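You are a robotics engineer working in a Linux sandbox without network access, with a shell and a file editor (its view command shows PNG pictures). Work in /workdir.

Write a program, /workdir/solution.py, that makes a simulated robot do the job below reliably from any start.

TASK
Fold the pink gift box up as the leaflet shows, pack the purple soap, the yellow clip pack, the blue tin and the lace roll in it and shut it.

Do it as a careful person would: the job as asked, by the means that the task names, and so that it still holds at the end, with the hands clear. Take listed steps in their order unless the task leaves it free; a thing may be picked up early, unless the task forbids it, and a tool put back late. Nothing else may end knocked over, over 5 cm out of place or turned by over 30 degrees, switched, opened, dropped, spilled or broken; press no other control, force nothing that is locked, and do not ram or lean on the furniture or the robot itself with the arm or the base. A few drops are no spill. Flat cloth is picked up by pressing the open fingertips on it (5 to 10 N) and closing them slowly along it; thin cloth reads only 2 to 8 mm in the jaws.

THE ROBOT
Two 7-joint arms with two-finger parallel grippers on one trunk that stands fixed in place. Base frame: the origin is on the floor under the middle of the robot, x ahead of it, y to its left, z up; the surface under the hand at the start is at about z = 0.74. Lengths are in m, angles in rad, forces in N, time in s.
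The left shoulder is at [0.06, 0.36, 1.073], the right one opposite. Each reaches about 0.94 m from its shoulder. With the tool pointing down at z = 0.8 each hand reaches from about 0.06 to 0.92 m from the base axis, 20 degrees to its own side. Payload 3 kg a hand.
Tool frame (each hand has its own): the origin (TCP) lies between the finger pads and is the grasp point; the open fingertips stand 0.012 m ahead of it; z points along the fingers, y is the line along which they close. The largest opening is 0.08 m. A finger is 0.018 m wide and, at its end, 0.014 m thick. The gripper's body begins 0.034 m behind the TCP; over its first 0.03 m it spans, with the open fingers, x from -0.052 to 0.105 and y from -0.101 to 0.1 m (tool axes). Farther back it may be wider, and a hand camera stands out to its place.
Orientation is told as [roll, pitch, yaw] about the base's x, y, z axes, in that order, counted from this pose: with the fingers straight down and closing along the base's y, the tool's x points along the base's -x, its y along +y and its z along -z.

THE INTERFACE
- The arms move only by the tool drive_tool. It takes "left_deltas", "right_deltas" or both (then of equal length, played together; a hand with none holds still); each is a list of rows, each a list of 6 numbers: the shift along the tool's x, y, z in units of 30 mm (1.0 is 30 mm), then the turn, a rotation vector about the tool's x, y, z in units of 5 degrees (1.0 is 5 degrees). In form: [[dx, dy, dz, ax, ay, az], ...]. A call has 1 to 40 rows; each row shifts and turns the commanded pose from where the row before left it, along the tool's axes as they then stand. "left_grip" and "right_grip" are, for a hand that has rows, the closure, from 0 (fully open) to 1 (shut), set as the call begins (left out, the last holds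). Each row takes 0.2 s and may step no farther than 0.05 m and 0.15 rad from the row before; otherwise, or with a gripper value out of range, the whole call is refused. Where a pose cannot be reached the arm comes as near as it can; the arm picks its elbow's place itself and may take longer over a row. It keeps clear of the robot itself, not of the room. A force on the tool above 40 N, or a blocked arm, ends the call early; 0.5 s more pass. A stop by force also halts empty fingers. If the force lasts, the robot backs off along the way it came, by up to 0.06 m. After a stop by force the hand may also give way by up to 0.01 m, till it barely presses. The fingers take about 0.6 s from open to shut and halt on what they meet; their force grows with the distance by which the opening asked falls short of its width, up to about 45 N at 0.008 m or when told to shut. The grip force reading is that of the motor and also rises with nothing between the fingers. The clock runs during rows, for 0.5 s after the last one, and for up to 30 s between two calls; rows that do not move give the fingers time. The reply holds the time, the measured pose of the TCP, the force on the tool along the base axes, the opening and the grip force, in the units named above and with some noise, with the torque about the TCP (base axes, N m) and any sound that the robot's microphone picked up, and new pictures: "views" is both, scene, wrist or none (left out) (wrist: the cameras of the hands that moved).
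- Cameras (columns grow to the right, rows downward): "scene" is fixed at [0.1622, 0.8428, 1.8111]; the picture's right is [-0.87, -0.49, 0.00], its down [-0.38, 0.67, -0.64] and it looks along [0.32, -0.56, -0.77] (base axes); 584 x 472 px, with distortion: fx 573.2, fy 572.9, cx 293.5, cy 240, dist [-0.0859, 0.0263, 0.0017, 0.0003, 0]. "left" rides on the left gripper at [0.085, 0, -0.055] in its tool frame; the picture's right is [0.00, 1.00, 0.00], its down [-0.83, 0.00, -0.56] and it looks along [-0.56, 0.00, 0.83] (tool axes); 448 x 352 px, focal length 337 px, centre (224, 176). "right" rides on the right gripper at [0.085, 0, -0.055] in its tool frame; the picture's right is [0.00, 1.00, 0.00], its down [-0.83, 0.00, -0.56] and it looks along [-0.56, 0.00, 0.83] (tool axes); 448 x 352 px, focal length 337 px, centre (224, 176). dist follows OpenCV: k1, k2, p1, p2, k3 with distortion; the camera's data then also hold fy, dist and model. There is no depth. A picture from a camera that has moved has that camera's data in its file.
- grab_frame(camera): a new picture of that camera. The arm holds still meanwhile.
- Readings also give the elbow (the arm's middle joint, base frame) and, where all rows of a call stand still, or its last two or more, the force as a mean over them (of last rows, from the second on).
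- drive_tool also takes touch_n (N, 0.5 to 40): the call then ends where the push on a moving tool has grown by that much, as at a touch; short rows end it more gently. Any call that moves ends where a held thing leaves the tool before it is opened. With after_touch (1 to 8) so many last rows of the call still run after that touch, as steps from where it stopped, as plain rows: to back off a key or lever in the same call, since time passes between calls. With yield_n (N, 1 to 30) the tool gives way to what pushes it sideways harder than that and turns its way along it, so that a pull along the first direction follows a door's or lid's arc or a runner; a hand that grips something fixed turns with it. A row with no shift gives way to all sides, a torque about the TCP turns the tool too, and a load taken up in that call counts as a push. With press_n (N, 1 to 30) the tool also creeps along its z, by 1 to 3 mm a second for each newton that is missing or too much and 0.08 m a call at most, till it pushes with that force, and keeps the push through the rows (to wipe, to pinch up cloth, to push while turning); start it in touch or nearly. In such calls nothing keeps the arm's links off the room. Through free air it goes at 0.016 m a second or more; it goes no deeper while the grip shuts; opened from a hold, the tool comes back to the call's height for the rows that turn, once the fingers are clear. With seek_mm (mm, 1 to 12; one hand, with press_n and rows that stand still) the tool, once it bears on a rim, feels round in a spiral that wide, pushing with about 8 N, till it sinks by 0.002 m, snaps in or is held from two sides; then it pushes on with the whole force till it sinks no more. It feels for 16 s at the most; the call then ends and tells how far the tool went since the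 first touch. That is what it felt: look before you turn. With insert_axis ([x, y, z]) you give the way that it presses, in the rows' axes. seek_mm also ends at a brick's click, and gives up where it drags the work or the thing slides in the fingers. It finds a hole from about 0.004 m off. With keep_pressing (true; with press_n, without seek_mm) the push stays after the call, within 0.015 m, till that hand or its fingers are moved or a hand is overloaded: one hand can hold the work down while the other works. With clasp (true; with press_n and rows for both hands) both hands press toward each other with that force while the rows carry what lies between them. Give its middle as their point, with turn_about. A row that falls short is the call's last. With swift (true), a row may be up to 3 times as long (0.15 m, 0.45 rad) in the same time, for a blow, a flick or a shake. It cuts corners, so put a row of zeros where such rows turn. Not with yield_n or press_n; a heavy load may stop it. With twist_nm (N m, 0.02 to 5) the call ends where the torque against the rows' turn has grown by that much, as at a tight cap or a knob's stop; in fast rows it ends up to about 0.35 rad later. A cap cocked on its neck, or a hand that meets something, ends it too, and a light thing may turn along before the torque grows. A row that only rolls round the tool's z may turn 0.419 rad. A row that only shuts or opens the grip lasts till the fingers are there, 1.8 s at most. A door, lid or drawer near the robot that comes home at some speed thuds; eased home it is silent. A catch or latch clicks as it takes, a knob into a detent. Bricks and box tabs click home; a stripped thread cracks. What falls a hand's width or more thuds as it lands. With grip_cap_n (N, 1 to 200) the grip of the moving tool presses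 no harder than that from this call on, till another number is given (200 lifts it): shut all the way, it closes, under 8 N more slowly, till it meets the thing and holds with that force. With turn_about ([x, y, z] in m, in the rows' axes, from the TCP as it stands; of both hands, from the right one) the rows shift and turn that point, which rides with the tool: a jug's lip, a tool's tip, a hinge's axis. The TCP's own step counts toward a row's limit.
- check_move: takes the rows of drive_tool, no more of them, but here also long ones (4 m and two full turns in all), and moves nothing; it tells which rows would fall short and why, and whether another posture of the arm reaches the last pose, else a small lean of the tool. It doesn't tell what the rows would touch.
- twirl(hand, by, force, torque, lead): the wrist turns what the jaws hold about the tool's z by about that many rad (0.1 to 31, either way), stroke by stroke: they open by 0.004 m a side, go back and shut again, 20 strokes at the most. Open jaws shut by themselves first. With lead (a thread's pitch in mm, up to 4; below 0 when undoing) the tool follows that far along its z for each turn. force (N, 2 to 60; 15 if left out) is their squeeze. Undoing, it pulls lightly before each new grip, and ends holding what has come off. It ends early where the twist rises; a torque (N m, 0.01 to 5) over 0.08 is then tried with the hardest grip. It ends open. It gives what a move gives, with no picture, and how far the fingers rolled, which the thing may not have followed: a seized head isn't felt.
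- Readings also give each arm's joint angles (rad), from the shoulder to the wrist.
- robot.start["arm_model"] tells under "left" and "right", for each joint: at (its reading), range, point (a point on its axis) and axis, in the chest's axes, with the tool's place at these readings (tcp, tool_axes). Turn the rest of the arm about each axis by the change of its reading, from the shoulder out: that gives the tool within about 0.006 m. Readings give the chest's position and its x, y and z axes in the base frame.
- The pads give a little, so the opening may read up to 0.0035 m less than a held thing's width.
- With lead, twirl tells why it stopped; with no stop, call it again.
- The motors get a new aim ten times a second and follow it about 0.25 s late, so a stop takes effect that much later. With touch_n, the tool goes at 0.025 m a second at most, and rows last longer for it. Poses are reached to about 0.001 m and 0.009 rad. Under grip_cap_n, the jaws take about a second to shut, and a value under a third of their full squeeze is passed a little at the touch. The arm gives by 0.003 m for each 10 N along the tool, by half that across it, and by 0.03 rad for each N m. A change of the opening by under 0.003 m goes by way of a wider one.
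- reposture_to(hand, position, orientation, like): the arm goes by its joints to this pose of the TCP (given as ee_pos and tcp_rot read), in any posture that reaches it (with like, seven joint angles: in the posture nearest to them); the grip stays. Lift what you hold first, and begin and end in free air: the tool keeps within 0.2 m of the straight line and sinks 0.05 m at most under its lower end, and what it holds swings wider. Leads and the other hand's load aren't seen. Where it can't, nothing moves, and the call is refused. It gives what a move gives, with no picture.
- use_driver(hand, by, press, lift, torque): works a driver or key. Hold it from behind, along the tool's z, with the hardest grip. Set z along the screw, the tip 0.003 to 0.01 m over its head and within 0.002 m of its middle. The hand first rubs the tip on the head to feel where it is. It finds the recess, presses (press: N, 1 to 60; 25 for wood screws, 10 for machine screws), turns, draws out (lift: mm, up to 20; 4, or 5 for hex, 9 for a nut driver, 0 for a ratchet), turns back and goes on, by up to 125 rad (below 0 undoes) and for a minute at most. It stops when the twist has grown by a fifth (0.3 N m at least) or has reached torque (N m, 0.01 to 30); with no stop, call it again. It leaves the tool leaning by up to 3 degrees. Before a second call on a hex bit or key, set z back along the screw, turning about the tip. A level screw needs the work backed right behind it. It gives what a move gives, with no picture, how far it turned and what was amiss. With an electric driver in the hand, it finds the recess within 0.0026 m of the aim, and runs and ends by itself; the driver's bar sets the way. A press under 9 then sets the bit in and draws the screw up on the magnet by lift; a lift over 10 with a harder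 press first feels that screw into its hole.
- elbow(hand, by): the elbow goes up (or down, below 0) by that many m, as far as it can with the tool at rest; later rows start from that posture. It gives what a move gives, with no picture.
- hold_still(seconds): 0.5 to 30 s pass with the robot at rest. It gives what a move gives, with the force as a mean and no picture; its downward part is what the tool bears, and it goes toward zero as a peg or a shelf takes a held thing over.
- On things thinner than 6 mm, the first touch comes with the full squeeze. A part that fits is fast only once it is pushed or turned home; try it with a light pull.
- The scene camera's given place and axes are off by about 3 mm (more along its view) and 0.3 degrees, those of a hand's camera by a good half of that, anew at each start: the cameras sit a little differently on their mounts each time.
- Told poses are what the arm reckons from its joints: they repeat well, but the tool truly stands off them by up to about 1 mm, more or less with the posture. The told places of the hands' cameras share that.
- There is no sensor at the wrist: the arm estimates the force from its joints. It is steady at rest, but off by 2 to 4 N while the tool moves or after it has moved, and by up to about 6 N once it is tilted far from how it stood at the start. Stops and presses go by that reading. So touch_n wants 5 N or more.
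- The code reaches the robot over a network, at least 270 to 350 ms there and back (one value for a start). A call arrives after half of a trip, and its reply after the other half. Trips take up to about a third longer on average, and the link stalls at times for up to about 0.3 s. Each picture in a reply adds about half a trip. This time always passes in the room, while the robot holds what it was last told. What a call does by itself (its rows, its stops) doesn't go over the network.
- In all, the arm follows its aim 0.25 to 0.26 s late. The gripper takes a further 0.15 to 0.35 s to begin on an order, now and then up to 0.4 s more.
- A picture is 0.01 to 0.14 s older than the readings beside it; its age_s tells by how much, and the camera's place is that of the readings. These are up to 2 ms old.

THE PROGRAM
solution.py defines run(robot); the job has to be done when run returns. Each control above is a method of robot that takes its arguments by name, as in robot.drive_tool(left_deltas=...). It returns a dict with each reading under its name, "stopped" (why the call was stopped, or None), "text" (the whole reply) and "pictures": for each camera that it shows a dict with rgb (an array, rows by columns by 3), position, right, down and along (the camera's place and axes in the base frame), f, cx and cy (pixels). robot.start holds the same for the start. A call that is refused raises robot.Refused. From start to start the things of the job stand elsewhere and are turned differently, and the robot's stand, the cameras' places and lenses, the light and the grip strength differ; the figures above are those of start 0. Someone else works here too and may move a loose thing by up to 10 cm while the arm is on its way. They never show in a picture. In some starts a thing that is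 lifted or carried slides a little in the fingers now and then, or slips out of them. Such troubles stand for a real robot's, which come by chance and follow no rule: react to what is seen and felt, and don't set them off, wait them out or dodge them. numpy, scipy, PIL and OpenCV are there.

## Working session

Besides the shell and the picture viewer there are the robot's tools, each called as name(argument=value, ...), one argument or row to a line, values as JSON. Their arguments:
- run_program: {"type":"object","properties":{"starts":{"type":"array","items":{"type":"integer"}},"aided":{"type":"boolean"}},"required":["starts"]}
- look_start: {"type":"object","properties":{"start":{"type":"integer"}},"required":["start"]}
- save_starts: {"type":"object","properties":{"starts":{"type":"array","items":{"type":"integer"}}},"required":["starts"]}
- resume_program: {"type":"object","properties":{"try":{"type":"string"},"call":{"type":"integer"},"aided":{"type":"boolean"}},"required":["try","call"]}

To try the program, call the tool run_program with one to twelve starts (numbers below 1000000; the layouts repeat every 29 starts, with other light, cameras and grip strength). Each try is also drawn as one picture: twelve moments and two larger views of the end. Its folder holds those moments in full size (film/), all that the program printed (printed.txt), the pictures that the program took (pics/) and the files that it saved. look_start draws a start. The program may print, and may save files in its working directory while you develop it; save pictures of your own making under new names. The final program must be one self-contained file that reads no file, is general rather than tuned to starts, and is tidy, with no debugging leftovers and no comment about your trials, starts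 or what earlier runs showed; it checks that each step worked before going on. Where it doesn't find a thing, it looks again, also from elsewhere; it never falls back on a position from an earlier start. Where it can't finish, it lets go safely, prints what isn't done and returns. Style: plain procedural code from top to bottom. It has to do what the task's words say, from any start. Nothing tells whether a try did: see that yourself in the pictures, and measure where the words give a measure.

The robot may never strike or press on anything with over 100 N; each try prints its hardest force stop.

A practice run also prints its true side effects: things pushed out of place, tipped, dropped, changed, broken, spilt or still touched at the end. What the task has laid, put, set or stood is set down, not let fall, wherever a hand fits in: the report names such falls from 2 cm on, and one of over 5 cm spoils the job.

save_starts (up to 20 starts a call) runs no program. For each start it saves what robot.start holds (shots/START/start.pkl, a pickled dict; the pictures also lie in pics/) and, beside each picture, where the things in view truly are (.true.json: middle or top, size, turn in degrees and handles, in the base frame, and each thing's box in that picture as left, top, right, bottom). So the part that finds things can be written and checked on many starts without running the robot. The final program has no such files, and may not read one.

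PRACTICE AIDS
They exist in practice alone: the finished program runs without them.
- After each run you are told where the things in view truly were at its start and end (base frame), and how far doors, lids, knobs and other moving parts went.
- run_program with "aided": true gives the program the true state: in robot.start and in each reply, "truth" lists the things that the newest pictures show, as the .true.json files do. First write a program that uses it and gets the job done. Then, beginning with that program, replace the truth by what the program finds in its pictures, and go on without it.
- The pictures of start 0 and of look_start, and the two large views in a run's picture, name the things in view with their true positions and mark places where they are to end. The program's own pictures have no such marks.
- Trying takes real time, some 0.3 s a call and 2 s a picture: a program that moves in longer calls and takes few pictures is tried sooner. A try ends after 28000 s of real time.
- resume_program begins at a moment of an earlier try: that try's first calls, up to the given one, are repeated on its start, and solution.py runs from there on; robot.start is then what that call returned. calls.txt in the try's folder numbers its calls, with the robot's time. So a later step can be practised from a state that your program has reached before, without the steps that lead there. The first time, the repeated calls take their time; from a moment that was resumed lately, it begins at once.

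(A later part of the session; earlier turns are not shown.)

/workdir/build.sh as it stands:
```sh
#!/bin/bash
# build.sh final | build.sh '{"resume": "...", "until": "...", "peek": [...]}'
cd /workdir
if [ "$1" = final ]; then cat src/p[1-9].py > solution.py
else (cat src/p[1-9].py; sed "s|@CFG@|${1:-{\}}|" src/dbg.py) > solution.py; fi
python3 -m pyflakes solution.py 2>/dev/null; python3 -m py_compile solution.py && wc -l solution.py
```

```bash
cd /workdir && ./build.sh final && grep -n -E "pickle|open\(|truth|_D\b|CFG|import " solution.py; cp solution.py old/solution_099.py; rm -rf old/src_099; cp -r src old/src_099
```

```text
1855 solution.py
7:import re
8:from functools import partial
9:from types import SimpleNamespace
11:import cv2
12:import numpy as np
13:from scipy.optimize import least_squares
14:from scipy.spatial.transform import Rotation
```

run_program(
  starts=[144,145,146,147,148,149,150,151,152,153,154,155],
)

```text
start 144: the program ran to its end; ended at 1253 s after 427 calls; force stops 0; side effects: none; picture: runs/099_start144/film.png
truly, at the start (base frame, m): pink gift box middle [0.472, 0.167, 0.741], turned -99.0 degrees; purple soap middle [0.619, -0.065, 0.757], turned -77.0 degrees; pink gift box inside top [0.473, 0.166, 0.743], turned -99.0 degrees; yellow clip pack middle [0.639, -0.147, 0.756], turned -77.0 degrees; blue tin middle [0.55, -0.168, 0.757], turned -77.0 degrees; lace roll middle [0.531, -0.086, 0.757], turned -77.0 degrees; pink gift box left side middle [0.49, 0.281, 0.741], turned to 0.0 degrees (shut 90.0, open 0.0); pink gift box left back ear middle [0.58, 0.266, 0.741], turned to 0.0 degrees (shut 90.0, open 0.0); pink gift box back wall middle [0.562, 0.152, 0.741], turned to -0.0 degrees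 (shut 90.0, open 0.0); pink gift box left front ear middle [0.399, 0.296, 0.741], turned to -0.0 degrees (shut 90.0, open 0.0); pink gift box front wall middle [0.381, 0.181, 0.741], turned to -0.0 degrees (shut 90.0, open 0.0); pink gift box wall top middle [0.354, 0.186, 0.741], turned to -0.0 degrees (shut 90.0, open 0.0); pink gift box left lid wing middle [0.666, 0.241, 0.741], turned to 0.0 degrees (shut 90.0, open 0.0); pink gift box inner wall middle [0.327, 0.19, 0.741], turned to -0.0 degrees (shut 90.0, open 0.0); pink gift box lid middle [0.646, 0.138, 0.741], turned to -0.0 degrees (shut 90.0, open 0.0); pink gift box right side middle [0.453, 0.052, 0.741], turned to 0.0 degrees (shut 90.0, open 0.0)
truly, at the end (base frame, m): pink gift box middle [0.453, 0.083, 0.741], turned -70.0 degrees; pink gift box left lid wing middle [0.424, 0.166, 0.772], turned to 87.8 degrees (shut 90.0, open 0.0); pink gift box right lid wing middle [0.485, 0.001, 0.772], turned to 87.7 degrees (shut 90.0, open 0.0); pink gift box right side middle [0.484, -0.003, 0.766], turned to 89.2 degrees (shut 90.0, open 0.0); pink gift box left side middle [0.421, 0.169, 0.766], turned to 89.6 degrees (shut 90.0, open 0.0); pink gift box right front ear middle [0.415, 0.002, 0.766], turned to 89.6 degrees (shut 90.0, open 0.0); pink gift box left back ear middle [0.49, 0.165, 0.766], turned to 90.0 degrees (shut 90.0, open 0.0); pink gift box wall top middle [0.393, 0.061, 0.791], turned to 85.0 degrees (shut 90.0, open 0.0); pink gift box lid middle [0.457, 0.085, 0.79], turned to 90.0 degrees (shut 90.0, open 0.0); pink gift box lid flap middle [0.4, 0.064, 0.769], turned to 91.1 degrees (shut 90.0, open 0.0); pink gift box inner wall middle [0.397, 0.063, 0.767], turned to 94.1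 degrees (shut 90.0, open 0.0); pink gift box front wall middle [0.39, 0.06, 0.766], turned to 89.4 degrees (shut 90.0, open 0.0); pink gift box back wall middle [0.515, 0.106, 0.766], turned to 90.5 degrees (shut 90.0, open 0.0); board of goods middle [0.587, -0.116, 0.744], turned -77.0 degrees; box leaflet middle [0.857, 0.132, 0.873], turned -94.0 degrees
truly, parts that move: pink gift box left side turns from 90 (shut) to 0 (open) degrees: 0 at the start, -0.1 to 135.4 on the way, 89.6 at the end; pink gift box left back ear turns from 90 (shut) to 0 (open) degrees: 0 at the start, -2 to 151.9 on the way, 90 at the end; pink gift box back wall turns from 90 (shut) to 0 (open) degrees: -0 at the start, -0.7 to 90.5 on the way, 90.5 at the end; pink gift box left front ear turns from 90 (shut) to 0 (open) degrees: -0 at the start, -2 to 152.4 on the way, 89.6 at the end; pink gift box front wall turns from 90 (shut) to 0 (open) degrees: -0 at the start, -0.4 to 90.6 on the way, 89.4 at the end; pink gift box wall top turns from 90 (shut) to 0 (open) degrees: -0 at the start, -0 to 98.3 on the way, 85 at the end; pink gift box left lid wing turns from 90 (shut) to 0 (open) degrees: 0 at the start, 0 to 97 on the way, 87.8 at the end; pink gift box inner wall turns from 90 (shut) to 0 (open) degrees: -0 at the start, -0 to 108.8 on the way, 94.1 at the end
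yellow clip pack: stopped in row 18 (right hand): the held thing left the tool; the commanded pose is now the measured one
blue tin: stopped in row 7 (right hand): the held thing left the tool; the commanded pose is now the measured one
The box is folded, packed and shut.

start 145: the program ran to its end; ended at 1166 s after 390 calls; force stops 0; side effects: none; picture: runs/099_start145/film.png
truly, at the start (base frame, m): pink gift box middle [0.49, 0.182, 0.741], turned -12.0 degrees; purple soap middle [0.723, -0.079, 0.757], turned -89.0 degrees; pink gift box inside top [0.49, 0.184, 0.743], turned -12.0 degrees; yellow clip pack middle [0.725, -0.163, 0.756], turned -89.0 degrees; blue tin middle [0.634, -0.165, 0.757], turned -89.0 degrees; lace roll middle [0.632, -0.081, 0.757], turned -89.0 degrees; pink gift box right side middle [0.603, 0.158, 0.741], turned to 0.0 degrees (shut 90.0, open 0.0); pink gift box right back ear middle [0.622, 0.246, 0.741], turned to 0.0 degrees (shut 90.0, open 0.0); pink gift box back wall middle [0.509, 0.271, 0.741], turned to -0.0 degrees (shut 90.0, open 0.0); pink gift box right front ear middle [0.584, 0.067, 0.741], turned to -0.0 degrees (shut 90.0, open 0.0); pink gift box right lid wing middle [0.63, 0.336, 0.741], turned to 0.0 degrees (shut 90.0, open 0.0); pink gift box front wall middle [0.47, 0.093, 0.741], turned to -0.0 degrees (shut 90.0, open 0.0); pink gift box lid middle [0.527, 0.355, 0.741], turned to -0.0 degrees (shut 90.0, open 0.0); pink gift box wall top middle [0.464, 0.065, 0.741], turned to -0.0 degrees (shut 90.0, open 0.0); pink gift box inner wall middle [0.459, 0.039, 0.741], turned to -0.0 degrees (shut 90.0, open 0.0); box leaflet middle [0.916, 0.181, 0.873], turned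 -87.0 degrees
truly, at the end (base frame, m): pink gift box middle [0.484, 0.102, 0.741], turned -70.0 degrees; pink gift box left lid wing middle [0.455, 0.185, 0.772], turned to 87.8 degrees (shut 90.0, open 0.0); pink gift box right lid wing middle [0.516, 0.02, 0.772], turned to 87.7 degrees (shut 90.0, open 0.0); pink gift box left side middle [0.452, 0.188, 0.766], turned to 89.5 degrees (shut 90.0, open 0.0); pink gift box right side middle [0.516, 0.016, 0.766], turned to 89.2 degrees (shut 90.0, open 0.0); pink gift box left back ear middle [0.521, 0.184, 0.766], turned to 90.0 degrees (shut 90.0, open 0.0); pink gift box right front ear middle [0.446, 0.021, 0.766], turned to 89.6 degrees (shut 90.0, open 0.0); pink gift box wall top middle [0.424, 0.08, 0.791], turned to 85.2 degrees (shut 90.0, open 0.0); pink gift box lid middle [0.488, 0.104, 0.79], turned to 89.7 degrees (shut 90.0, open 0.0); pink gift box lid flap middle [0.431, 0.083, 0.77], turned to 91.9 degrees (shut 90.0, open 0.0); pink gift box back wall middle [0.546, 0.125, 0.766], turned to 90.5 degrees (shut 90.0, open 0.0); pink gift box inner wall middle [0.428, 0.081, 0.767], turned to 93.9 degrees (shut 90.0, open 0.0); pink gift box front wall middle [0.421, 0.079, 0.766], turned to 89.4 degrees (shut 90.0, open 0.0); board of goods middle [0.681, -0.122, 0.744], turned -89.0 degrees
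truly, parts that move: pink gift box right side turns from 90 (shut) to 0 (open) degrees: 0 at the start, 0 to 134.6 on the way, 89.2 at the end; pink gift box right back ear turns from 90 (shut) to 0 (open) degrees: 0 at the start, -0.8 to 149 on the way, 90 at the end; pink gift box back wall turns from 90 (shut) to 0 (open) degrees: -0 at the start, -0.6 to 90.5 on the way, 90.5 at the end; pink gift box right front ear turns from 90 (shut) to 0 (open) degrees: -0 at the start, -0.8 to 151.3 on the way, 89.6 at the end; pink gift box right lid wing turns from 90 (shut) to 0 (open) degrees: 0 at the start, 0 to 93.6 on the way, 87.7 at the end; pink gift box front wall turns from 90 (shut) to 0 (open) degrees: -0 at the start, -0 to 90.6 on the way, 89.4 at the end; pink gift box lid turns from 90 (shut) to 0 (open) degrees: -0 at the start, -0.3 to 89.7 on the way, 89.7 at the end; pink gift box wall top turns from 90 (shut) to 0 (open) degrees: -0 at the start, -0 to 98.4 on the way, 85.2 at the end
blue tin: the jaws did not close on it squarely
The box is folded, packed and shut.

start 146: the program ran to its end; ended at 1147 s after 383 calls; force stops 0; side effects: none; picture: runs/099_start146/film.png
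truly, at the start (base frame, m): pink gift box middle [0.549, 0.064, 0.741], turned -19.0 degrees; purple soap middle [0.709, -0.2, 0.757], turned -38.0 degrees; pink gift box inside top [0.55, 0.065, 0.743], turned -19.0 degrees; yellow clip pack middle [0.776, -0.252, 0.756], turned -38.0 degrees; blue tin middle [0.72, -0.323, 0.757], turned -38.0 degrees; lace roll middle [0.653, -0.272, 0.757], turned -38.0 degrees; pink gift box back wall middle [0.579, 0.15, 0.741], turned to -0.0 degrees (shut 90.0, open 0.0); pink gift box left back ear middle [0.469, 0.188, 0.741], turned to 0.0 degrees (shut 90.0, open 0.0); pink gift box left side middle [0.439, 0.102, 0.741], turned to 0.0 degrees (shut 90.0, open 0.0); pink gift box lid middle [0.607, 0.231, 0.741], turned to -0.0 degrees (shut 90.0, open 0.0); pink gift box left lid wing middle [0.509, 0.268, 0.741], turned to 0.0 degrees (shut 90.0, open 0.0); pink gift box right back ear middle [0.688, 0.111, 0.741], turned to 0.0 degrees (shut 90.0, open 0.0); pink gift box front wall middle [0.519, -0.023, 0.741], turned to -0.0 degrees (shut 90.0, open 0.0); pink gift box right side middle [0.659, 0.025, 0.741], turned to 0.0 degrees (shut 90.0, open 0.0); pink gift box left front ear middle [0.409, 0.015, 0.741], turned to -0.0 degrees (shut 90.0, open 0.0); pink gift box right lid wing middle [0.708, 0.199, 0.741], turned to 0.0 degrees (shut 90.0, open 0.0)
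truly, at the end (base frame, m): pink gift box middle [0.481, 0.092, 0.741], turned -72.0 degrees; pink gift box left lid wing middle [0.456, 0.176, 0.772], turned to 87.7 degrees (shut 90.0, open 0.0); pink gift box right lid wing middle [0.509, 0.009, 0.772], turned to 87.7 degrees (shut 90.0, open 0.0); pink gift box left side middle [0.453, 0.179, 0.766], turned to 89.3 degrees (shut 90.0, open 0.0); pink gift box right side middle [0.509, 0.004, 0.766], turned to 89.2 degrees (shut 90.0, open 0.0); pink gift box right front ear middle [0.44, 0.013, 0.766], turned to 89.6 degrees (shut 90.0, open 0.0); pink gift box left back ear middle [0.522, 0.172, 0.766], turned to 90.0 degrees (shut 90.0, open 0.0); pink gift box wall top middle [0.421, 0.073, 0.791], turned to 84.6 degrees (shut 90.0, open 0.0); pink gift box lid middle [0.485, 0.093, 0.79], turned to 90.0 degrees (shut 90.0, open 0.0); pink gift box lid flap middle [0.428, 0.075, 0.769], turned to 91.9 degrees (shut 90.0, open 0.0); pink gift box inner wall middle [0.424, 0.074, 0.767], turned to 94.5 degrees (shut 90.0, open 0.0); pink gift box front wall middle [0.417, 0.072, 0.766], turned to 89.4 degrees (shut 90.0, open 0.0); pink gift box back wall middle [0.544, 0.112, 0.766], turned to 90.5 degrees (shut 90.0, open 0.0); board of goods middle [0.716, -0.26, 0.744], turned -38.0 degrees
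truly, parts that move: pink gift box back wall turns from 90 (shut) to 0 (open) degrees: -0 at the start, -0.6 to 90.5 on the way, 90.5 at the end; pink gift box left back ear turns from 90 (shut) to 0 (open) degrees: 0 at the start, -0.5 to 149.5 on the way, 90 at the end; pink gift box left side turns from 90 (shut) to 0 (open) degrees: 0 at the start, 0 to 130.7 on the way, 89.3 at the end; pink gift box lid turns from 90 (shut) to 0 (open) degrees: -0 at the start, -0.2 to 90 on the way, 90 at the end; pink gift box left lid wing turns from 90 (shut) to 0 (open) degrees: 0 at the start, 0 to 97.7 on the way, 87.7 at the end; pink gift box right back ear turns from 90 (shut) to 0 (open) degrees: 0 at the start, -4.6 to 148.5 on the way, 90 at the end; pink gift box front wall turns from 90 (shut) to 0 (open) degrees: -0 at the start, -0.2 to 90.5 on the way, 89.4 at the end; pink gift box right side turns from 90 (shut) to 0 (open) degrees: 0 at the start, -0.1 to 136.8 on the way, 89.2 at the end
The box is folded, packed and shut.

start 147: the program ran to its end; ended at 1107 s after 375 calls; force stops 0; side effects: none; picture: runs/099_start147/film.png
truly, at the start (base frame, m): pink gift box middle [0.531, 0.086, 0.741], turned -102.0 degrees; purple soap middle [0.638, -0.267, 0.757], turned 89.0 degrees; pink gift box inside top [0.533, 0.085, 0.743], turned -102.0 degrees; yellow clip pack middle [0.64, -0.183, 0.756], turned 89.0 degrees; blue tin middle [0.731, -0.185, 0.757], turned 89.0 degrees; lace roll middle [0.729, -0.269, 0.757], turned 89.0 degrees; pink gift box left side middle [0.555, 0.199, 0.741], turned to 0.0 degrees (shut 90.0, open 0.0); pink gift box left back ear middle [0.644, 0.18, 0.741], turned to 0.0 degrees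 (shut 90.0, open 0.0); pink gift box back wall middle [0.62, 0.067, 0.741], turned to -0.0 degrees (shut 90.0, open 0.0); board of goods middle [0.682, -0.226, 0.744], turned 89.0 degrees; pink gift box left lid wing middle [0.729, 0.151, 0.741], turned to 0.0 degrees (shut 90.0, open 0.0); pink gift box left front ear middle [0.465, 0.218, 0.741], turned to -0.0 degrees (shut 90.0, open 0.0); pink gift box lid middle [0.705, 0.049, 0.741], turned to -0.0 degrees (shut 90.0, open 0.0); pink gift box front wall middle [0.442, 0.104, 0.741], turned to -0.0 degrees (shut 90.0, open 0.0); pink gift box wall top middle [0.415, 0.11, 0.741], turned to -0.0 degrees (shut 90.0, open 0.0); pink gift box right back ear middle [0.596, -0.047, 0.741], turned to 0.0 degrees (shut 90.0, open 0.0)
truly, at the end (base frame, m): pink gift box middle [0.482, 0.09, 0.741], turned -69.0 degrees; pink gift box inside top [0.484, 0.09, 0.743], turned -69.0 degrees; pink gift box left lid wing middle [0.453, 0.172, 0.771], turned to 87.8 degrees (shut 90.0, open 0.0); pink gift box right lid wing middle [0.515, 0.008, 0.771], turned to 87.7 degrees (shut 90.0, open 0.0); pink gift box left side middle [0.45, 0.175, 0.766], turned to 89.6 degrees (shut 90.0, open 0.0); pink gift box right side middle [0.515, 0.004, 0.766], turned to 89.3 degrees (shut 90.0, open 0.0); pink gift box left back ear middle [0.519, 0.172, 0.766], turned to 90.0 degrees (shut 90.0, open 0.0); pink gift box right front ear middle [0.445, 0.009, 0.766], turned to 89.6 degrees (shut 90.0, open 0.0); pink gift box wall top middle [0.423, 0.067, 0.791], turned to 83.8 degrees (shut 90.0, open 0.0); pink gift box lid middle [0.486, 0.091, 0.789], turned to 90.5 degrees (shut 90.0, open 0.0); pink gift box lid flap middle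 [0.43, 0.07, 0.768], turned to 91.7 degrees (shut 90.0, open 0.0); pink gift box inner wall middle [0.426, 0.068, 0.767], turned to 95.3 degrees (shut 90.0, open 0.0); pink gift box back wall middle [0.544, 0.113, 0.766], turned to 90.5 degrees (shut 90.0, open 0.0); pink gift box front wall middle [0.42, 0.066, 0.766], turned to 89.4 degrees (shut 90.0, open 0.0); board of goods middle [0.682, -0.226, 0.744], turned 89.0 degrees
truly, parts that move: pink gift box left side turns from 90 (shut) to 0 (open) degrees: 0 at the start, -0.1 to 136 on the way, 89.6 at the end; pink gift box left back ear turns from 90 (shut) to 0 (open) degrees: 0 at the start, -3 to 149.6 on the way, 90 at the end; pink gift box back wall turns from 90 (shut) to 0 (open) degrees: -0 at the start, -0.7 to 90.5 on the way, 90.5 at the end; pink gift box left lid wing turns from 90 (shut) to 0 (open) degrees: 0 at the start, 0 to 98.5 on the way, 87.8 at the end; pink gift box left front ear turns from 90 (shut) to 0 (open) degrees: -0 at the start, -3 to 152.9 on the way, 89.6 at the end; pink gift box lid turns from 90 (shut) to 0 (open) degrees: -0 at the start, -0.5 to 90.5 on the way, 90.5 at the end; pink gift box front wall turns from 90 (shut) to 0 (open) degrees: -0 at the start, -0.3 to 90.5 on the way, 89.4 at the end; pink gift box wall top turns from 90 (shut) to 0 (open) degrees: -0 at the start, -0 to 96.7 on the way, 83.8 at the end
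The box is folded, packed and shut.

start 148: the program ran to its end; ended at 1105 s after 369 calls; force stops 0; side effects: none; picture: runs/099_start148/film.png
truly, at the start (base frame, m): pink gift box middle [0.552, 0.088, 0.741], turned 32.0 degrees; purple soap middle [0.6, -0.355, 0.757], turned -176.0 degrees; pink gift box inside top [0.551, 0.089, 0.743], turned 32.0 degrees; yellow clip pack middle [0.516, -0.36, 0.756], turned -176.0 degrees; blue tin middle [0.51, -0.27, 0.757], turned -176.0 degrees; lace roll middle [0.594, -0.264, 0.757], turned -176.0 degrees; board of goods middle [0.555, -0.315, 0.744], turned -176.0 degrees; pink gift box back wall middle [0.504, 0.166, 0.741], turned to -0.0 degrees (shut 90.0, open 0.0); pink gift box left side middle [0.453, 0.027, 0.741], turned to 0.0 degrees (shut 90.0, open 0.0); pink gift box front wall middle [0.6, 0.01, 0.741], turned to -0.0 degrees (shut 90.0, open 0.0); pink gift box left back ear middle [0.405, 0.104, 0.741], turned to 0.0 degrees (shut 90.0, open 0.0); pink gift box wall top middle [0.615, -0.013, 0.741], turned to -0.0 degrees (shut 90.0, open 0.0); pink gift box left front ear middle [0.502, -0.052, 0.741], turned to -0.0 degrees (shut 90.0, open 0.0); pink gift box right side middle [0.65, 0.149, 0.741], turned to 0.0 degrees (shut 90.0, open 0.0); pink gift box right back ear middle [0.602, 0.226, 0.741], turned to 0.0 degrees (shut 90.0, open 0.0); pink gift box lid middle [0.458, 0.239, 0.741], turned to -0.0 degrees (shut 90.0, open 0.0)
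truly, at the end (base frame, m): pink gift box left lid wing middle [0.437, 0.18, 0.771], turned to 87.8 degrees (shut 90.0, open 0.0); pink gift box right lid wing middle [0.496, 0.015, 0.771], turned to 87.7 degrees (shut 90.0, open 0.0); pink gift box right side middle [0.495, 0.011, 0.766], turned to 89.2 degrees (shut 90.0, open 0.0); pink gift box left side middle [0.434, 0.184, 0.766], turned to 89.6 degrees (shut 90.0, open 0.0); pink gift box left back ear middle [0.503, 0.179, 0.766], turned to 90.0 degrees (shut 90.0, open 0.0); pink gift box right front ear middle [0.426, 0.017, 0.766], turned to 89.6 degrees (shut 90.0, open 0.0); pink gift box wall top middle [0.405, 0.076, 0.791], turned to 85.2 degrees (shut 90.0, open 0.0); pink gift box lid middle [0.469, 0.099, 0.79], turned to 90.3 degrees (shut 90.0, open 0.0); pink gift box lid flap middle [0.412, 0.078, 0.769], turned to 91.6 degrees (shut 90.0, open 0.0); pink gift box inner wall middle [0.409, 0.077, 0.767], turned to 93.9 degrees (shut 90.0, open 0.0); pink gift box front wall middle [0.402, 0.075, 0.766], turned to 89.4 degrees (shut 90.0, open 0.0); pink gift box back wall middle [0.527, 0.119, 0.766], turned to 90.5 degrees (shut 90.0, open 0.0); board of goods middle [0.555, -0.315, 0.744], turned -176.0 degrees
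truly, parts that move: pink gift box back wall turns from 90 (shut) to 0 (open) degrees: -0 at the start, -0.7 to 90.5 on the way, 90.5 at the end; pink gift box left side turns from 90 (shut) to 0 (open) degrees: 0 at the start, 0 to 134 on the way, 89.6 at the end; pink gift box front wall turns from 90 (shut) to 0 (open) degrees: -0 at the start, -0.1 to 90.5 on the way, 89.4 at the end; pink gift box left back ear turns from 90 (shut) to 0 (open) degrees: 0 at the start, -0.1 to 152 on the way, 90 at the end; pink gift box wall top turns from 90 (shut) to 0 (open) degrees: -0 at the start, -0 to 98.2 on the way, 85.2 at the end; pink gift box left front ear turns from 90 (shut) to 0 (open) degrees: -0 at the start, -0 to 152.3 on the way, 89.6 at the end; pink gift box right side turns from 90 (shut) to 0 (open) degrees: 0 at the start, 0 to 136.1 on the way, 89.2 at the end; pink gift box right back ear turns from 90 (shut) to 0 (open) degrees: 0 at the start, -3.3 to 150 on the way, 90 at the end
The box is folded, packed and shut.

start 149: the program ran to its end; ended at 1201 s after 408 calls; force stops 0; side effects: none; picture: runs/099_start149/film.png
truly, at the start (base frame, m): pink gift box middle [0.569, 0.196, 0.741], turned 85.0 degrees; purple soap middle [0.542, -0.148, 0.757], turned 39.0 degrees; pink gift box inside top [0.568, 0.196, 0.743], turned 85.0 degrees; yellow clip pack middle [0.608, -0.095, 0.756], turned 39.0 degrees; blue tin middle [0.665, -0.166, 0.757], turned 39.0 degrees; lace roll middle [0.6, -0.219, 0.757], turned 39.0 degrees; pink gift box front wall middle [0.66, 0.187, 0.741], turned to -0.0 degrees (shut 90.0, open 0.0); pink gift box wall top middle [0.688, 0.185, 0.741], turned to -0.0 degrees (shut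 90.0, open 0.0); pink gift box inner wall middle [0.715, 0.182, 0.741], turned to -0.0 degrees (shut 90.0, open 0.0); pink gift box left front ear middle [0.65, 0.072, 0.741], turned to -0.0 degrees (shut 90.0, open 0.0); pink gift box left side middle [0.558, 0.081, 0.741], turned to 0.0 degrees (shut 90.0, open 0.0); pink gift box right front ear middle [0.672, 0.303, 0.741], turned to -0.0 degrees (shut 90.0, open 0.0); box leaflet middle [0.867, 0.135, 0.873], turned -94.0 degrees; pink gift box right side middle [0.58, 0.312, 0.741], turned to 0.0 degrees (shut 90.0, open 0.0); pink gift box back wall middle [0.478, 0.205, 0.741], turned to -0.0 degrees (shut 90.0, open 0.0); pink gift box left back ear middle [0.468, 0.089, 0.741], turned to 0.0 degrees (shut 90.0, open 0.0)
truly, at the end (base frame, m): pink gift box left lid wing middle [0.439, 0.163, 0.771], turned to 87.9 degrees (shut 90.0, open 0.0); pink gift box right lid wing middle [0.506, 0.001, 0.771], turned to 87.8 degrees (shut 90.0, open 0.0); pink gift box left side middle [0.436, 0.166, 0.766], turned to 89.9 degrees (shut 90.0, open 0.0); pink gift box left back ear middle [0.505, 0.164, 0.766], turned to 90.1 degrees (shut 90.0, open 0.0); pink gift box right side middle [0.506, -0.004, 0.766], turned to 89.3 degrees (shut 90.0, open 0.0); pink gift box right front ear middle [0.436, -0.001, 0.766], turned to 89.6 degrees (shut 90.0, open 0.0); pink gift box wall top middle [0.412, 0.057, 0.791], turned to 84.3 degrees (shut 90.0, open 0.0); pink gift box lid middle [0.475, 0.083, 0.789], turned to 90.7 degrees (shut 90.0, open 0.0); pink gift box back wall middle [0.532, 0.106, 0.766], turned to 90.5 degrees (shut 90.0, open 0.0); pink gift box lid flap middle [0.419, 0.06, 0.768], turned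 to 91.2 degrees (shut 90.0, open 0.0); pink gift box inner wall middle [0.416, 0.058, 0.767], turned to 94.8 degrees (shut 90.0, open 0.0); pink gift box front wall middle [0.409, 0.056, 0.766], turned to 89.4 degrees (shut 90.0, open 0.0); board of goods middle [0.602, -0.155, 0.744], turned 39.0 degrees; box leaflet middle [0.867, 0.135, 0.873], turned -94.0 degrees
truly, parts that move: pink gift box front wall turns from 90 (shut) to 0 (open) degrees: -0 at the start, -0 to 90.5 on the way, 89.4 at the end; pink gift box wall top turns from 90 (shut) to 0 (open) degrees: -0 at the start, -0 to 98 on the way, 84.3 at the end; pink gift box inner wall turns from 90 (shut) to 0 (open) degrees: -0 at the start, -0 to 109.6 on the way, 94.8 at the end; pink gift box left front ear turns from 90 (shut) to 0 (open) degrees: -0 at the start, -0.9 to 151.4 on the way, 89.6 at the end; pink gift box left side turns from 90 (shut) to 0 (open) degrees: 0 at the start, 0 to 134.7 on the way, 89.9 at the end; pink gift box right front ear turns from 90 (shut) to 0 (open) degrees: -0 at the start, -4.1 to 151.5 on the way, 89.6 at the end; pink gift box right side turns from 90 (shut) to 0 (open) degrees: 0 at the start, 0 to 136.5 on the way, 89.3 at the end; pink gift box back wall turns from 90 (shut) to 0 (open) degrees: -0 at the start, -0.5 to 90.5 on the way, 90.5 at the end
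on the way to a look: the left arm fell short
purple soap: a finger came down on something
The box is folded, packed and shut.

start 150: the program ran to its end; ended at 1107 s after 384 calls; force stops 0; side effects: none; picture: runs/099_start150/film.png
truly, at the start (base frame, m): pink gift box middle [0.618, 0.111, 0.741], turned -26.0 degrees; purple soap middle [0.67, -0.258, 0.757], turned 108.0 degrees; pink gift box inside top [0.619, 0.112, 0.743], turned -26.0 degrees; yellow clip pack middle [0.644, -0.178, 0.756], turned 108.0 degrees; blue tin middle [0.731, -0.15, 0.757], turned 108.0 degrees; lace roll middle [0.756, -0.23, 0.757], turned 108.0 degrees; pink gift box left side middle [0.513, 0.161, 0.741], turned to 0.0 degrees (shut 90.0, open 0.0); pink gift box left back ear middle [0.553, 0.243, 0.741], turned to 0.0 degrees (shut 90.0, open 0.0); board of goods middle [0.698, -0.205, 0.744], turned 108.0 degrees; pink gift box left front ear middle [0.473, 0.078, 0.741], turned to -0.0 degrees (shut 90.0, open 0.0); pink gift box left lid wing middle [0.601, 0.319, 0.741], turned to 0.0 degrees (shut 90.0, open 0.0); pink gift box back wall middle [0.657, 0.193, 0.741], turned to -0.0 degrees (shut 90.0, open 0.0); pink gift box inner wall middle [0.554, -0.021, 0.741], turned to -0.0 degrees (shut 90.0, open 0.0); pink gift box lid middle [0.695, 0.271, 0.741], turned to -0.0 degrees (shut 90.0, open 0.0); pink gift box front wall middle [0.578, 0.029, 0.741], turned to -0.0 degrees (shut 90.0, open 0.0); pink gift box wall top middle [0.566, 0.003, 0.741], turned to -0.0 degrees (shut 90.0, open 0.0)
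truly, at the end (base frame, m): pink gift box middle [0.486, 0.092, 0.741], turned -70.0 degrees; pink gift box left lid wing middle [0.458, 0.175, 0.772], turned to 87.8 degrees (shut 90.0, open 0.0); pink gift box right lid wing middle [0.518, 0.01, 0.772], turned to 87.7 degrees (shut 90.0, open 0.0); pink gift box left side middle [0.455, 0.178, 0.766], turned to 89.6 degrees (shut 90.0, open 0.0); pink gift box right side middle [0.518, 0.005, 0.766], turned to 89.2 degrees (shut 90.0, open 0.0); pink gift box left back ear middle [0.524, 0.174, 0.766], turned to 90.0 degrees (shut 90.0, open 0.0); pink gift box right front ear middle [0.448, 0.011, 0.766], turned to 89.6 degrees (shut 90.0, open 0.0); pink gift box wall top middle [0.426, 0.07, 0.791], turned to 85.7 degrees (shut 90.0, open 0.0); pink gift box lid middle [0.49, 0.093, 0.79], turned to 90.2 degrees (shut 90.0, open 0.0); pink gift box lid flap middle [0.434, 0.073, 0.769], turned to 91.8 degrees (shut 90.0, open 0.0); pink gift box inner wall middle [0.43, 0.071, 0.767], turned to 93.4 degrees (shut 90.0, open 0.0); pink gift box front wall middle [0.423, 0.069, 0.766], turned to 89.4 degrees (shut 90.0, open 0.0); pink gift box back wall middle [0.549, 0.114, 0.766], turned to 90.5 degrees (shut 90.0, open 0.0); board of goods middle [0.698, -0.205, 0.744], turned 108.0 degrees
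truly, parts that move: pink gift box left side turns from 90 (shut) to 0 (open) degrees: 0 at the start, 0 to 134.1 on the way, 89.6 at the end; pink gift box left back ear turns from 90 (shut) to 0 (open) degrees: 0 at the start, -0.1 to 151.7 on the way, 90 at the end; pink gift box left front ear turns from 90 (shut) to 0 (open) degrees: -0 at the start, -0.1 to 151.2 on the way, 89.6 at the end; pink gift box left lid wing turns from 90 (shut) to 0 (open) degrees: 0 at the start, 0 to 97.3 on the way, 87.8 at the end; pink gift box back wall turns from 90 (shut) to 0 (open) degrees: -0 at the start, -0.7 to 90.5 on the way, 90.5 at the end; pink gift box inner wall turns from 90 (shut) to 0 (open) degrees: -0 at the start, -0 to 103.3 on the way, 93.4 at the end; pink gift box lid turns from 90 (shut) to 0 (open) degrees: -0 at the start, -0.2 to 90.2 on the way, 90.2 at the end; pink gift box front wall turns from 90 (shut) to 0 (open) degrees: -0 at the start, -0.2 to 90.5 on the way, 89.4 at the end
lace roll: the jaws did not close on it squarely
The box is folded, packed and shut.

start 151: the program ran to its end; ended at 1133 s after 393 calls; force stops 0; side effects: none; picture: runs/099_start151/film.png
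truly, at the start (base frame, m): pink gift box middle [0.417, 0.019, 0.741], turned -61.0 degrees; purple soap middle [0.442, -0.229, 0.757], turned -53.0 degrees; pink gift box inside top [0.418, 0.02, 0.743], turned -61.0 degrees; yellow clip pack middle [0.493, -0.296, 0.756], turned -53.0 degrees; blue tin middle [0.42, -0.351, 0.757], turned -53.0 degrees; lace roll middle [0.369, -0.283, 0.757], turned -53.0 degrees; board of goods middle [0.433, -0.288, 0.744], turned -53.0 degrees; pink gift box back wall middle [0.497, 0.063, 0.741], turned to -0.0 degrees (shut 90.0, open 0.0); pink gift box front wall middle [0.337, -0.024, 0.741], turned to -0.0 degrees (shut 90.0, open 0.0); pink gift box left side middle [0.361, 0.121, 0.741], turned to 0.0 degrees (shut 90.0, open 0.0); pink gift box wall top middle [0.312, -0.038, 0.741], turned to -0.0 degrees (shut 90.0, open 0.0); pink gift box left back ear middle [0.441, 0.165, 0.741], turned to 0.0 degrees (shut 90.0, open 0.0); pink gift box right side middle [0.472, -0.083, 0.741], turned to 0.0 degrees (shut 90.0, open 0.0); pink gift box left front ear middle [0.28, 0.077, 0.741], turned to -0.0 degrees (shut 90.0, open 0.0); pink gift box inner wall middle [0.288, -0.051, 0.741], turned to -0.0 degrees (shut 90.0, open 0.0); pink gift box right back ear middle [0.552, -0.039, 0.741], turned to 0.0 degrees (shut 90.0, open 0.0)
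truly, at the end (base frame, m): pink gift box left lid wing middle [0.444, 0.171, 0.771], turned to 87.8 degrees (shut 90.0, open 0.0); pink gift box left side middle [0.441, 0.174, 0.766], turned to 89.8 degrees (shut 90.0, open 0.0); pink gift box right lid wing middle [0.505, 0.007, 0.771], turned to 87.7 degrees (shut 90.0, open 0.0); pink gift box right side middle [0.504, 0.002, 0.766], turned to 89.3 degrees (shut 90.0, open 0.0); pink gift box left back ear middle [0.51, 0.17, 0.766], turned to 90.0 degrees (shut 90.0, open 0.0); pink gift box right front ear middle [0.435, 0.008, 0.766], turned to 89.6 degrees (shut 90.0, open 0.0); pink gift box wall top middle [0.413, 0.067, 0.791], turned to 81.0 degrees (shut 90.0, open 0.0); pink gift box lid middle [0.477, 0.09, 0.79], turned to 90.4 degrees (shut 90.0, open 0.0); pink gift box lid flap middle [0.42, 0.069, 0.769], turned to 90.7 degrees (shut 90.0, open 0.0); pink gift box inner wall middle [0.417, 0.068, 0.767], turned to 98.1 degrees (shut 90.0, open 0.0); pink gift box front wall middle [0.41, 0.065, 0.766], turned to 89.5 degrees (shut 90.0, open 0.0); pink gift box back wall middle [0.535, 0.111, 0.766], turned to 90.5 degrees (shut 90.0, open 0.0); board of goods middle [0.433, -0.288, 0.744], turned -53.0 degrees; box leaflet middle [0.873, 0.019, 0.873], turned -93.0 degrees
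truly, parts that move: pink gift box back wall turns from 90 (shut) to 0 (open) degrees: -0 at the start, -0.6 to 90.5 on the way, 90.5 at the end; pink gift box front wall turns from 90 (shut) to 0 (open) degrees: -0 at the start, -0 to 90.8 on the way, 89.5 at the end; pink gift box left side turns from 90 (shut) to 0 (open) degrees: 0 at the start, -0.1 to 136.7 on the way, 89.8 at the end; pink gift box wall top turns from 90 (shut) to 0 (open) degrees: -0 at the start, -0 to 84.7 on the way, 81 at the end; pink gift box left back ear turns from 90 (shut) to 0 (open) degrees: 0 at the start, -4.5 to 153.7 on the way, 90 at the end; pink gift box right side turns from 90 (shut) to 0 (open) degrees: 0 at the start, 0 to 136.6 on the way, 89.3 at the end; pink gift box left front ear turns from 90 (shut) to 0 (open) degrees: -0 at the start, -4.5 to 152.5 on the way, 89.6 at the end; pink gift box inner wall turns from 90 (shut) to 0 (open) degrees: -0 at the start, -0 to 121.7 on the way, 98.1 at the end
The box is folded, packed and shut.

start 152: the program ran to its end; ended at 1215 s after 434 calls; force stops 0; side effects: none; picture: runs/099_start152/film.png
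truly, at the start (base frame, m): pink gift box middle [0.58, 0.207, 0.741], turned 1.0 degrees; purple soap middle [0.559, -0.118, 0.757], turned 61.0 degrees; pink gift box inside top [0.58, 0.209, 0.743], turned 1.0 degrees; yellow clip pack middle [0.6, -0.045, 0.756], turned 61.0 degrees; blue tin middle [0.68, -0.089, 0.757], turned 61.0 degrees; lace roll middle [0.639, -0.163, 0.757], turned 61.0 degrees; board of goods middle [0.617, -0.103, 0.744], turned 61.0 degrees; pink gift box back wall middle [0.579, 0.299, 0.741], turned to -0.0 degrees (shut 90.0, open 0.0); pink gift box left side middle [0.464, 0.206, 0.741], turned to 0.0 degrees (shut 90.0, open 0.0); pink gift box left back ear middle [0.463, 0.296, 0.741], turned to 0.0 degrees (shut 90.0, open 0.0); pink gift box front wall middle [0.582, 0.116, 0.741], turned to -0.0 degrees (shut 90.0, open 0.0); pink gift box lid middle [0.578, 0.385, 0.741], turned to -0.0 degrees (shut 90.0, open 0.0); pink gift box right side middle [0.697, 0.209, 0.741], turned to 0.0 degrees (shut 90.0, open 0.0); pink gift box right back ear middle [0.695, 0.3, 0.741], turned to 0.0 degrees (shut 90.0, open 0.0); pink gift box left lid wing middle [0.473, 0.386, 0.741], turned to 0.0 degrees (shut 90.0, open 0.0); pink gift box wall top middle [0.582, 0.088, 0.741], turned to -0.0 degrees (shut 90.0, open 0.0)
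truly, at the end (base frame, m): pink gift box left lid wing middle [0.46, 0.188, 0.771], turned to 87.8 degrees (shut 90.0, open 0.0); pink gift box right lid wing middle [0.515, 0.022, 0.771], turned to 87.8 degrees (shut 90.0, open 0.0); pink gift box left side middle [0.456, 0.191, 0.766], turned to 89.6 degrees (shut 90.0, open 0.0); pink gift box right side middle [0.515, 0.017, 0.766], turned to 89.3 degrees (shut 90.0, open 0.0); pink gift box right front ear middle [0.445, 0.025, 0.766], turned to 89.6 degrees (shut 90.0, open 0.0); pink gift box left back ear middle [0.525, 0.185, 0.766], turned to 90.0 degrees (shut 90.0, open 0.0); pink gift box wall top middle [0.425, 0.084, 0.791], turned to 84.3 degrees (shut 90.0, open 0.0); pink gift box lid middle [0.49, 0.106, 0.789], turned to 90.6 degrees (shut 90.0, open 0.0); pink gift box lid flap middle [0.433, 0.086, 0.768], turned to 91.6 degrees (shut 90.0, open 0.0); pink gift box inner wall middle [0.429, 0.085, 0.767], turned to 94.8 degrees (shut 90.0, open 0.0); pink gift box front wall middle [0.422, 0.083, 0.766], turned to 89.4 degrees (shut 90.0, open 0.0); pink gift box back wall middle [0.548, 0.125, 0.766], turned to 90.5 degrees (shut 90.0, open 0.0); board of goods middle [0.617, -0.103, 0.744], turned 61.0 degrees
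truly, parts that move: pink gift box back wall turns from 90 (shut) to 0 (open) degrees: -0 at the start, -0.5 to 90.5 on the way, 90.5 at the end; pink gift box left side turns from 90 (shut) to 0 (open) degrees: 0 at the start, 0 to 131.8 on the way, 89.6 at the end; pink gift box left back ear turns from 90 (shut) to 0 (open) degrees: 0 at the start, 0 to 152.3 on the way, 90 at the end; pink gift box front wall turns from 90 (shut) to 0 (open) degrees: -0 at the start, -0.2 to 90.6 on the way, 89.4 at the end; pink gift box lid turns from 90 (shut) to 0 (open) degrees: -0 at the start, -0.3 to 90.6 on the way, 90.6 at the end; pink gift box right side turns from 90 (shut) to 0 (open) degrees: 0 at the start, 0 to 135.6 on the way, 89.3 at the end; pink gift box right back ear turns from 90 (shut) to 0 (open) degrees: 0 at the start, -2.4 to 149.1 on the way, 90 at the end; pink gift box left lid wing turns from 90 (shut) to 0 (open) degrees: 0 at the start, 0 to 99.2 on the way, 87.8 at the end
flap: the right arm fell short
The box is folded, packed and shut.

start 153: the program ran to its end; ended at 1266 s after 444 calls; force stops 0; side effects: none; picture: runs/099_start153/film.png
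truly, at the start (base frame, m): pink gift box middle [0.422, 0.19, 0.741], turned -63.0 degrees; purple soap middle [0.489, -0.158, 0.757], turned 125.0 degrees; pink gift box inside top [0.424, 0.191, 0.743], turned -63.0 degrees; yellow clip pack middle [0.441, -0.089, 0.756], turned 125.0 degrees; blue tin middle [0.516, -0.037, 0.757], turned 125.0 degrees; lace roll middle [0.564, -0.106, 0.757], turned 125.0 degrees; pink gift box back wall middle [0.503, 0.232, 0.741], turned to -0.0 degrees (shut 90.0, open 0.0); pink gift box left back ear middle [0.45, 0.335, 0.741], turned to 0.0 degrees (shut 90.0, open 0.0); pink gift box lid middle [0.58, 0.271, 0.741], turned to -0.0 degrees (shut 90.0, open 0.0); pink gift box left lid wing middle [0.535, 0.366, 0.741], turned to 0.0 degrees (shut 90.0, open 0.0); pink gift box left side middle [0.369, 0.294, 0.741], turned to 0.0 degrees (shut 90.0, open 0.0); pink gift box right back ear middle [0.556, 0.128, 0.741], turned to 0.0 degrees (shut 90.0, open 0.0); board of goods middle [0.5, -0.099, 0.744], turned 125.0 degrees; pink gift box right lid wing middle [0.63, 0.178, 0.741], turned to 0.0 degrees (shut 90.0, open 0.0); pink gift box right side middle [0.475, 0.087, 0.741], turned to 0.0 degrees (shut 90.0, open 0.0); pink gift box lid flap middle [0.653, 0.308, 0.741], turned to 0.0 degrees (shut 90.0, open 0.0)
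truly, at the end (base frame, m): pink gift box left lid wing middle [0.445, 0.204, 0.771], turned to 87.9 degrees (shut 90.0, open 0.0); pink gift box right lid wing middle [0.503, 0.039, 0.771], turned to 87.9 degrees (shut 90.0, open 0.0); pink gift box left side middle [0.442, 0.207, 0.766], turned to 89.9 degrees (shut 90.0, open 0.0); pink gift box right side middle [0.502, 0.034, 0.766], turned to 90.0 degrees (shut 90.0, open 0.0); pink gift box right front ear middle [0.432, 0.041, 0.766], turned to 89.6 degrees (shut 90.0, open 0.0); pink gift box left back ear middle [0.511, 0.202, 0.766], turned to 89.9 degrees (shut 90.0, open 0.0); board of goods middle [0.5, -0.099, 0.744], turned 125.0 degrees; pink gift box wall top middle [0.412, 0.1, 0.791], turned to 81.8 degrees (shut 90.0, open 0.0); pink gift box lid middle [0.476, 0.122, 0.789], turned to 90.8 degrees (shut 90.0, open 0.0); pink gift box lid flap middle [0.419, 0.102, 0.768], turned to 91.3 degrees (shut 90.0, open 0.0); pink gift box inner wall middle [0.415, 0.101, 0.767], turned to 97.3 degrees (shut 90.0, open 0.0); pink gift box front wall middle [0.409, 0.099, 0.766], turned to 89.5 degrees (shut 90.0, open 0.0); pink gift box back wall middle [0.535, 0.142, 0.766], turned to 90.4 degrees (shut 90.0, open 0.0)
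truly, parts that move: pink gift box back wall turns from 90 (shut) to 0 (open) degrees: -0 at the start, -0.7 to 90.5 on the way, 90.4 at the end; pink gift box left back ear turns from 90 (shut) to 0 (open) degrees: 0 at the start, -4.5 to 149.2 on the way, 89.9 at the end; pink gift box lid turns from 90 (shut) to 0 (open) degrees: -0 at the start, -0.2 to 90.8 on the way, 90.8 at the end; pink gift box left lid wing turns from 90 (shut) to 0 (open) degrees: 0 at the start, 0 to 98 on the way, 87.9 at the end; pink gift box left side turns from 90 (shut) to 0 (open) degrees: 0 at the start, 0 to 136.7 on the way, 89.9 at the end; pink gift box right back ear turns from 90 (shut) to 0 (open) degrees: 0 at the start, -4.2 to 152 on the way, 90 at the end; pink gift box right lid wing turns from 90 (shut) to 0 (open) degrees: 0 at the start, -0.1 to 98.4 on the way, 87.9 at the end; pink gift box right side turns from 90 (shut) to 0 (open) degrees: 0 at the start, 0 to 136.6 on the way, 90 at the end
The box is folded, packed and shut.

start 154: the program ran to its end; ended at 1157 s after 390 calls; force stops 0; side effects: none; picture: runs/099_start154/film.png
truly, at the start (base frame, m): pink gift box middle [0.546, 0.177, 0.741], turned 119.0 degrees; purple soap middle [0.493, -0.081, 0.757], turned -30.0 degrees; pink gift box inside top [0.545, 0.176, 0.743], turned 119.0 degrees; yellow clip pack middle [0.565, -0.123, 0.756], turned -30.0 degrees; blue tin middle [0.52, -0.202, 0.757], turned -30.0 degrees; lace roll middle [0.447, -0.16, 0.757], turned -30.0 degrees; pink gift box front wall middle [0.626, 0.221, 0.741], turned to -0.0 degrees (shut 90.0, open 0.0); pink gift box wall top middle [0.65, 0.235, 0.741], turned to -0.0 degrees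 (shut 90.0, open 0.0); pink gift box right side middle [0.49, 0.278, 0.741], turned to 0.0 degrees (shut 90.0, open 0.0); pink gift box back wall middle [0.467, 0.133, 0.741], turned to -0.0 degrees (shut 90.0, open 0.0); board of goods middle [0.507, -0.139, 0.744], turned -30.0 degrees; pink gift box inner wall middle [0.674, 0.248, 0.741], turned to 0.0 degrees (shut 90.0, open 0.0); pink gift box right front ear middle [0.57, 0.323, 0.741], turned to -0.0 degrees (shut 90.0, open 0.0); pink gift box left side middle [0.603, 0.076, 0.741], turned to -0.0 degrees (shut 90.0, open 0.0); pink gift box left front ear middle [0.683, 0.121, 0.741], turned to -0.0 degrees (shut 90.0, open 0.0); pink gift box right back ear middle [0.411, 0.234, 0.741], turned to 0.0 degrees (shut 90.0, open 0.0)
truly, at the end (base frame, m): pink gift box left back ear middle [0.533, 0.231, 0.766], turned to 90.0 degrees (shut 90.0, open 0.0); pink gift box right front ear middle [0.487, 0.057, 0.766], turned to 89.6 degrees (shut 90.0, open 0.0); pink gift box left lid wing middle [0.468, 0.22, 0.771], turned to 87.8 degrees (shut 90.0, open 0.0); pink gift box right lid wing middle [0.556, 0.068, 0.771], turned to 87.7 degrees (shut 90.0, open 0.0); pink gift box left side middle [0.464, 0.223, 0.766], turned to 89.5 degrees (shut 90.0, open 0.0); pink gift box right side middle [0.557, 0.064, 0.766], turned to 89.2 degrees (shut 90.0, open 0.0); pink gift box wall top middle [0.456, 0.111, 0.791], turned to 85.2 degrees (shut 90.0, open 0.0); pink gift box lid middle [0.514, 0.146, 0.79], turned to 90.3 degrees (shut 90.0, open 0.0); pink gift box lid flap middle [0.462, 0.115, 0.769], turned to 91.9 degrees (shut 90.0, open 0.0); pink gift box back wall middle [0.568, 0.177, 0.766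], turned to 90.5 degrees (shut 90.0, open 0.0); pink gift box front wall middle [0.453, 0.11, 0.766], turned to 89.4 degrees (shut 90.0, open 0.0); pink gift box inner wall middle [0.459, 0.113, 0.767], turned to 93.9 degrees (shut 90.0, open 0.0); board of goods middle [0.507, -0.139, 0.744], turned -30.0 degrees
truly, parts that move: pink gift box front wall turns from 90 (shut) to 0 (open) degrees: -0 at the start, -0 to 90.6 on the way, 89.4 at the end; pink gift box wall top turns from 90 (shut) to 0 (open) degrees: -0 at the start, -0 to 98 on the way, 85.2 at the end; pink gift box right side turns from 90 (shut) to 0 (open) degrees: 0 at the start, 0 to 135.4 on the way, 89.2 at the end; pink gift box back wall turns from 90 (shut) to 0 (open) degrees: -0 at the start, -0.6 to 90.5 on the way, 90.5 at the end; pink gift box inner wall turns from 90 (shut) to 0 (open) degrees: 0 at the start, 0 to 107.8 on the way, 93.9 at the end; pink gift box right front ear turns from 90 (shut) to 0 (open) degrees: -0 at the start, -2.1 to 150.8 on the way, 89.6 at the end; pink gift box left side turns from 90 (shut) to 0 (open) degrees: -0 at the start, -0 to 136 on the way, 89.5 at the end; pink gift box left front ear turns from 90 (shut) to 0 (open) degrees: -0 at the start, -3.1 to 152.3 on the way, 89.6 at the end
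The box is folded, packed and shut.

start 155: the program ran to its end; ended at 1054 s after 364 calls; force stops 0; side effects: none; picture: runs/099_start155/film.png
truly, at the start (base frame, m): pink gift box middle [0.468, 0.231, 0.741], turned -75.0 degrees; purple soap middle [0.567, -0.197, 0.757], turned -132.0 degrees; pink gift box inside top [0.47, 0.232, 0.743], turned -75.0 degrees; yellow clip pack middle [0.51, -0.259, 0.756], turned -132.0 degrees; blue tin middle [0.443, -0.198, 0.757], turned -132.0 degrees; lace roll middle [0.499, -0.136, 0.757], turned -132.0 degrees; board of goods middle [0.507, -0.199, 0.744], turned -132.0 degrees; pink gift box right lid wing middle [0.669, 0.176, 0.741], turned to 0.0 degrees (shut 90.0, open 0.0); pink gift box lid middle [0.64, 0.277, 0.741], turned to -0.0 degrees (shut 90.0, open 0.0); pink gift box right back ear middle [0.586, 0.142, 0.741], turned to 0.0 degrees (shut 90.0, open 0.0); pink gift box back wall middle [0.557, 0.255, 0.741], turned to -0.0 degrees (shut 90.0, open 0.0); pink gift box lid flap middle [0.718, 0.297, 0.741], turned to 0.0 degrees (shut 90.0, open 0.0); box leaflet middle [0.923, 0.212, 0.873], turned -93.0 degrees; pink gift box right side middle [0.498, 0.119, 0.741], turned to 0.0 degrees (shut 90.0, open 0.0); pink gift box left lid wing middle [0.616, 0.379, 0.741], turned to 0.0 degrees (shut 90.0, open 0.0); pink gift box left back ear middle [0.526, 0.367, 0.741], turned to 0.0 degrees (shut 90.0, open 0.0)
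truly, at the end (base frame, m): pink gift box middle [0.489, 0.088, 0.741], turned -70.0 degrees; pink gift box left lid wing middle [0.46, 0.171, 0.772], turned to 87.9 degrees (shut 90.0, open 0.0); pink gift box right lid wing middle [0.521, 0.007, 0.772], turned to 87.7 degrees (shut 90.0, open 0.0); pink gift box left side middle [0.457, 0.174, 0.766], turned to 89.9 degrees (shut 90.0, open 0.0); pink gift box right side middle [0.52, 0.002, 0.766], turned to 89.2 degrees (shut 90.0, open 0.0); pink gift box left back ear middle [0.526, 0.17, 0.766], turned to 90.0 degrees (shut 90.0, open 0.0); pink gift box right front ear middle [0.451, 0.008, 0.766], turned to 89.6 degrees (shut 90.0, open 0.0); pink gift box wall top middle [0.429, 0.066, 0.791], turned to 85.2 degrees (shut 90.0, open 0.0); pink gift box lid middle [0.493, 0.09, 0.79], turned to 90.2 degrees (shut 90.0, open 0.0); board of goods middle [0.507, -0.199, 0.744], turned -132.0 degrees; pink gift box lid flap middle [0.436, 0.069, 0.769], turned to 91.3 degrees (shut 90.0, open 0.0); pink gift box back wall middle [0.551, 0.111, 0.766], turned to 90.5 degrees (shut 90.0, open 0.0); pink gift box inner wall middle [0.433, 0.068, 0.767], turned to 93.9 degrees (shut 90.0, open 0.0); pink gift box front wall middle [0.426, 0.065, 0.766], turned to 89.4 degrees (shut 90.0, open 0.0)
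truly, parts that move: pink gift box right lid wing turns from 90 (shut) to 0 (open) degrees: 0 at the start, -0.1 to 96.8 on the way, 87.7 at the end; pink gift box lid turns from 90 (shut) to 0 (open) degrees: -0 at the start, -0.3 to 90.2 on the way, 90.2 at the end; pink gift box right back ear turns from 90 (shut) to 0 (open) degrees: 0 at the start, -0.9 to 150.2 on the way, 90 at the end; pink gift box back wall turns from 90 (shut) to 0 (open) degrees: -0 at the start, -1 to 90.5 on the way, 90.5 at the end; pink gift box lid flap turns from 90 (shut) to 0 (open) degrees: 0 at the start, 0 to 153.6 on the way, 91.3 at the end; pink gift box right side turns from 90 (shut) to 0 (open) degrees: 0 at the start, 0 to 134.7 on the way, 89.2 at the end; pink gift box left lid wing turns from 90 (shut) to 0 (open) degrees: 0 at the start, 0 to 97 on the way, 87.9 at the end; pink gift box left back ear turns from 90 (shut) to 0 (open) degrees: 0 at the start, -0.2 to 152.6 on the way, 90 at the end
The box is folded, packed and shut.
```

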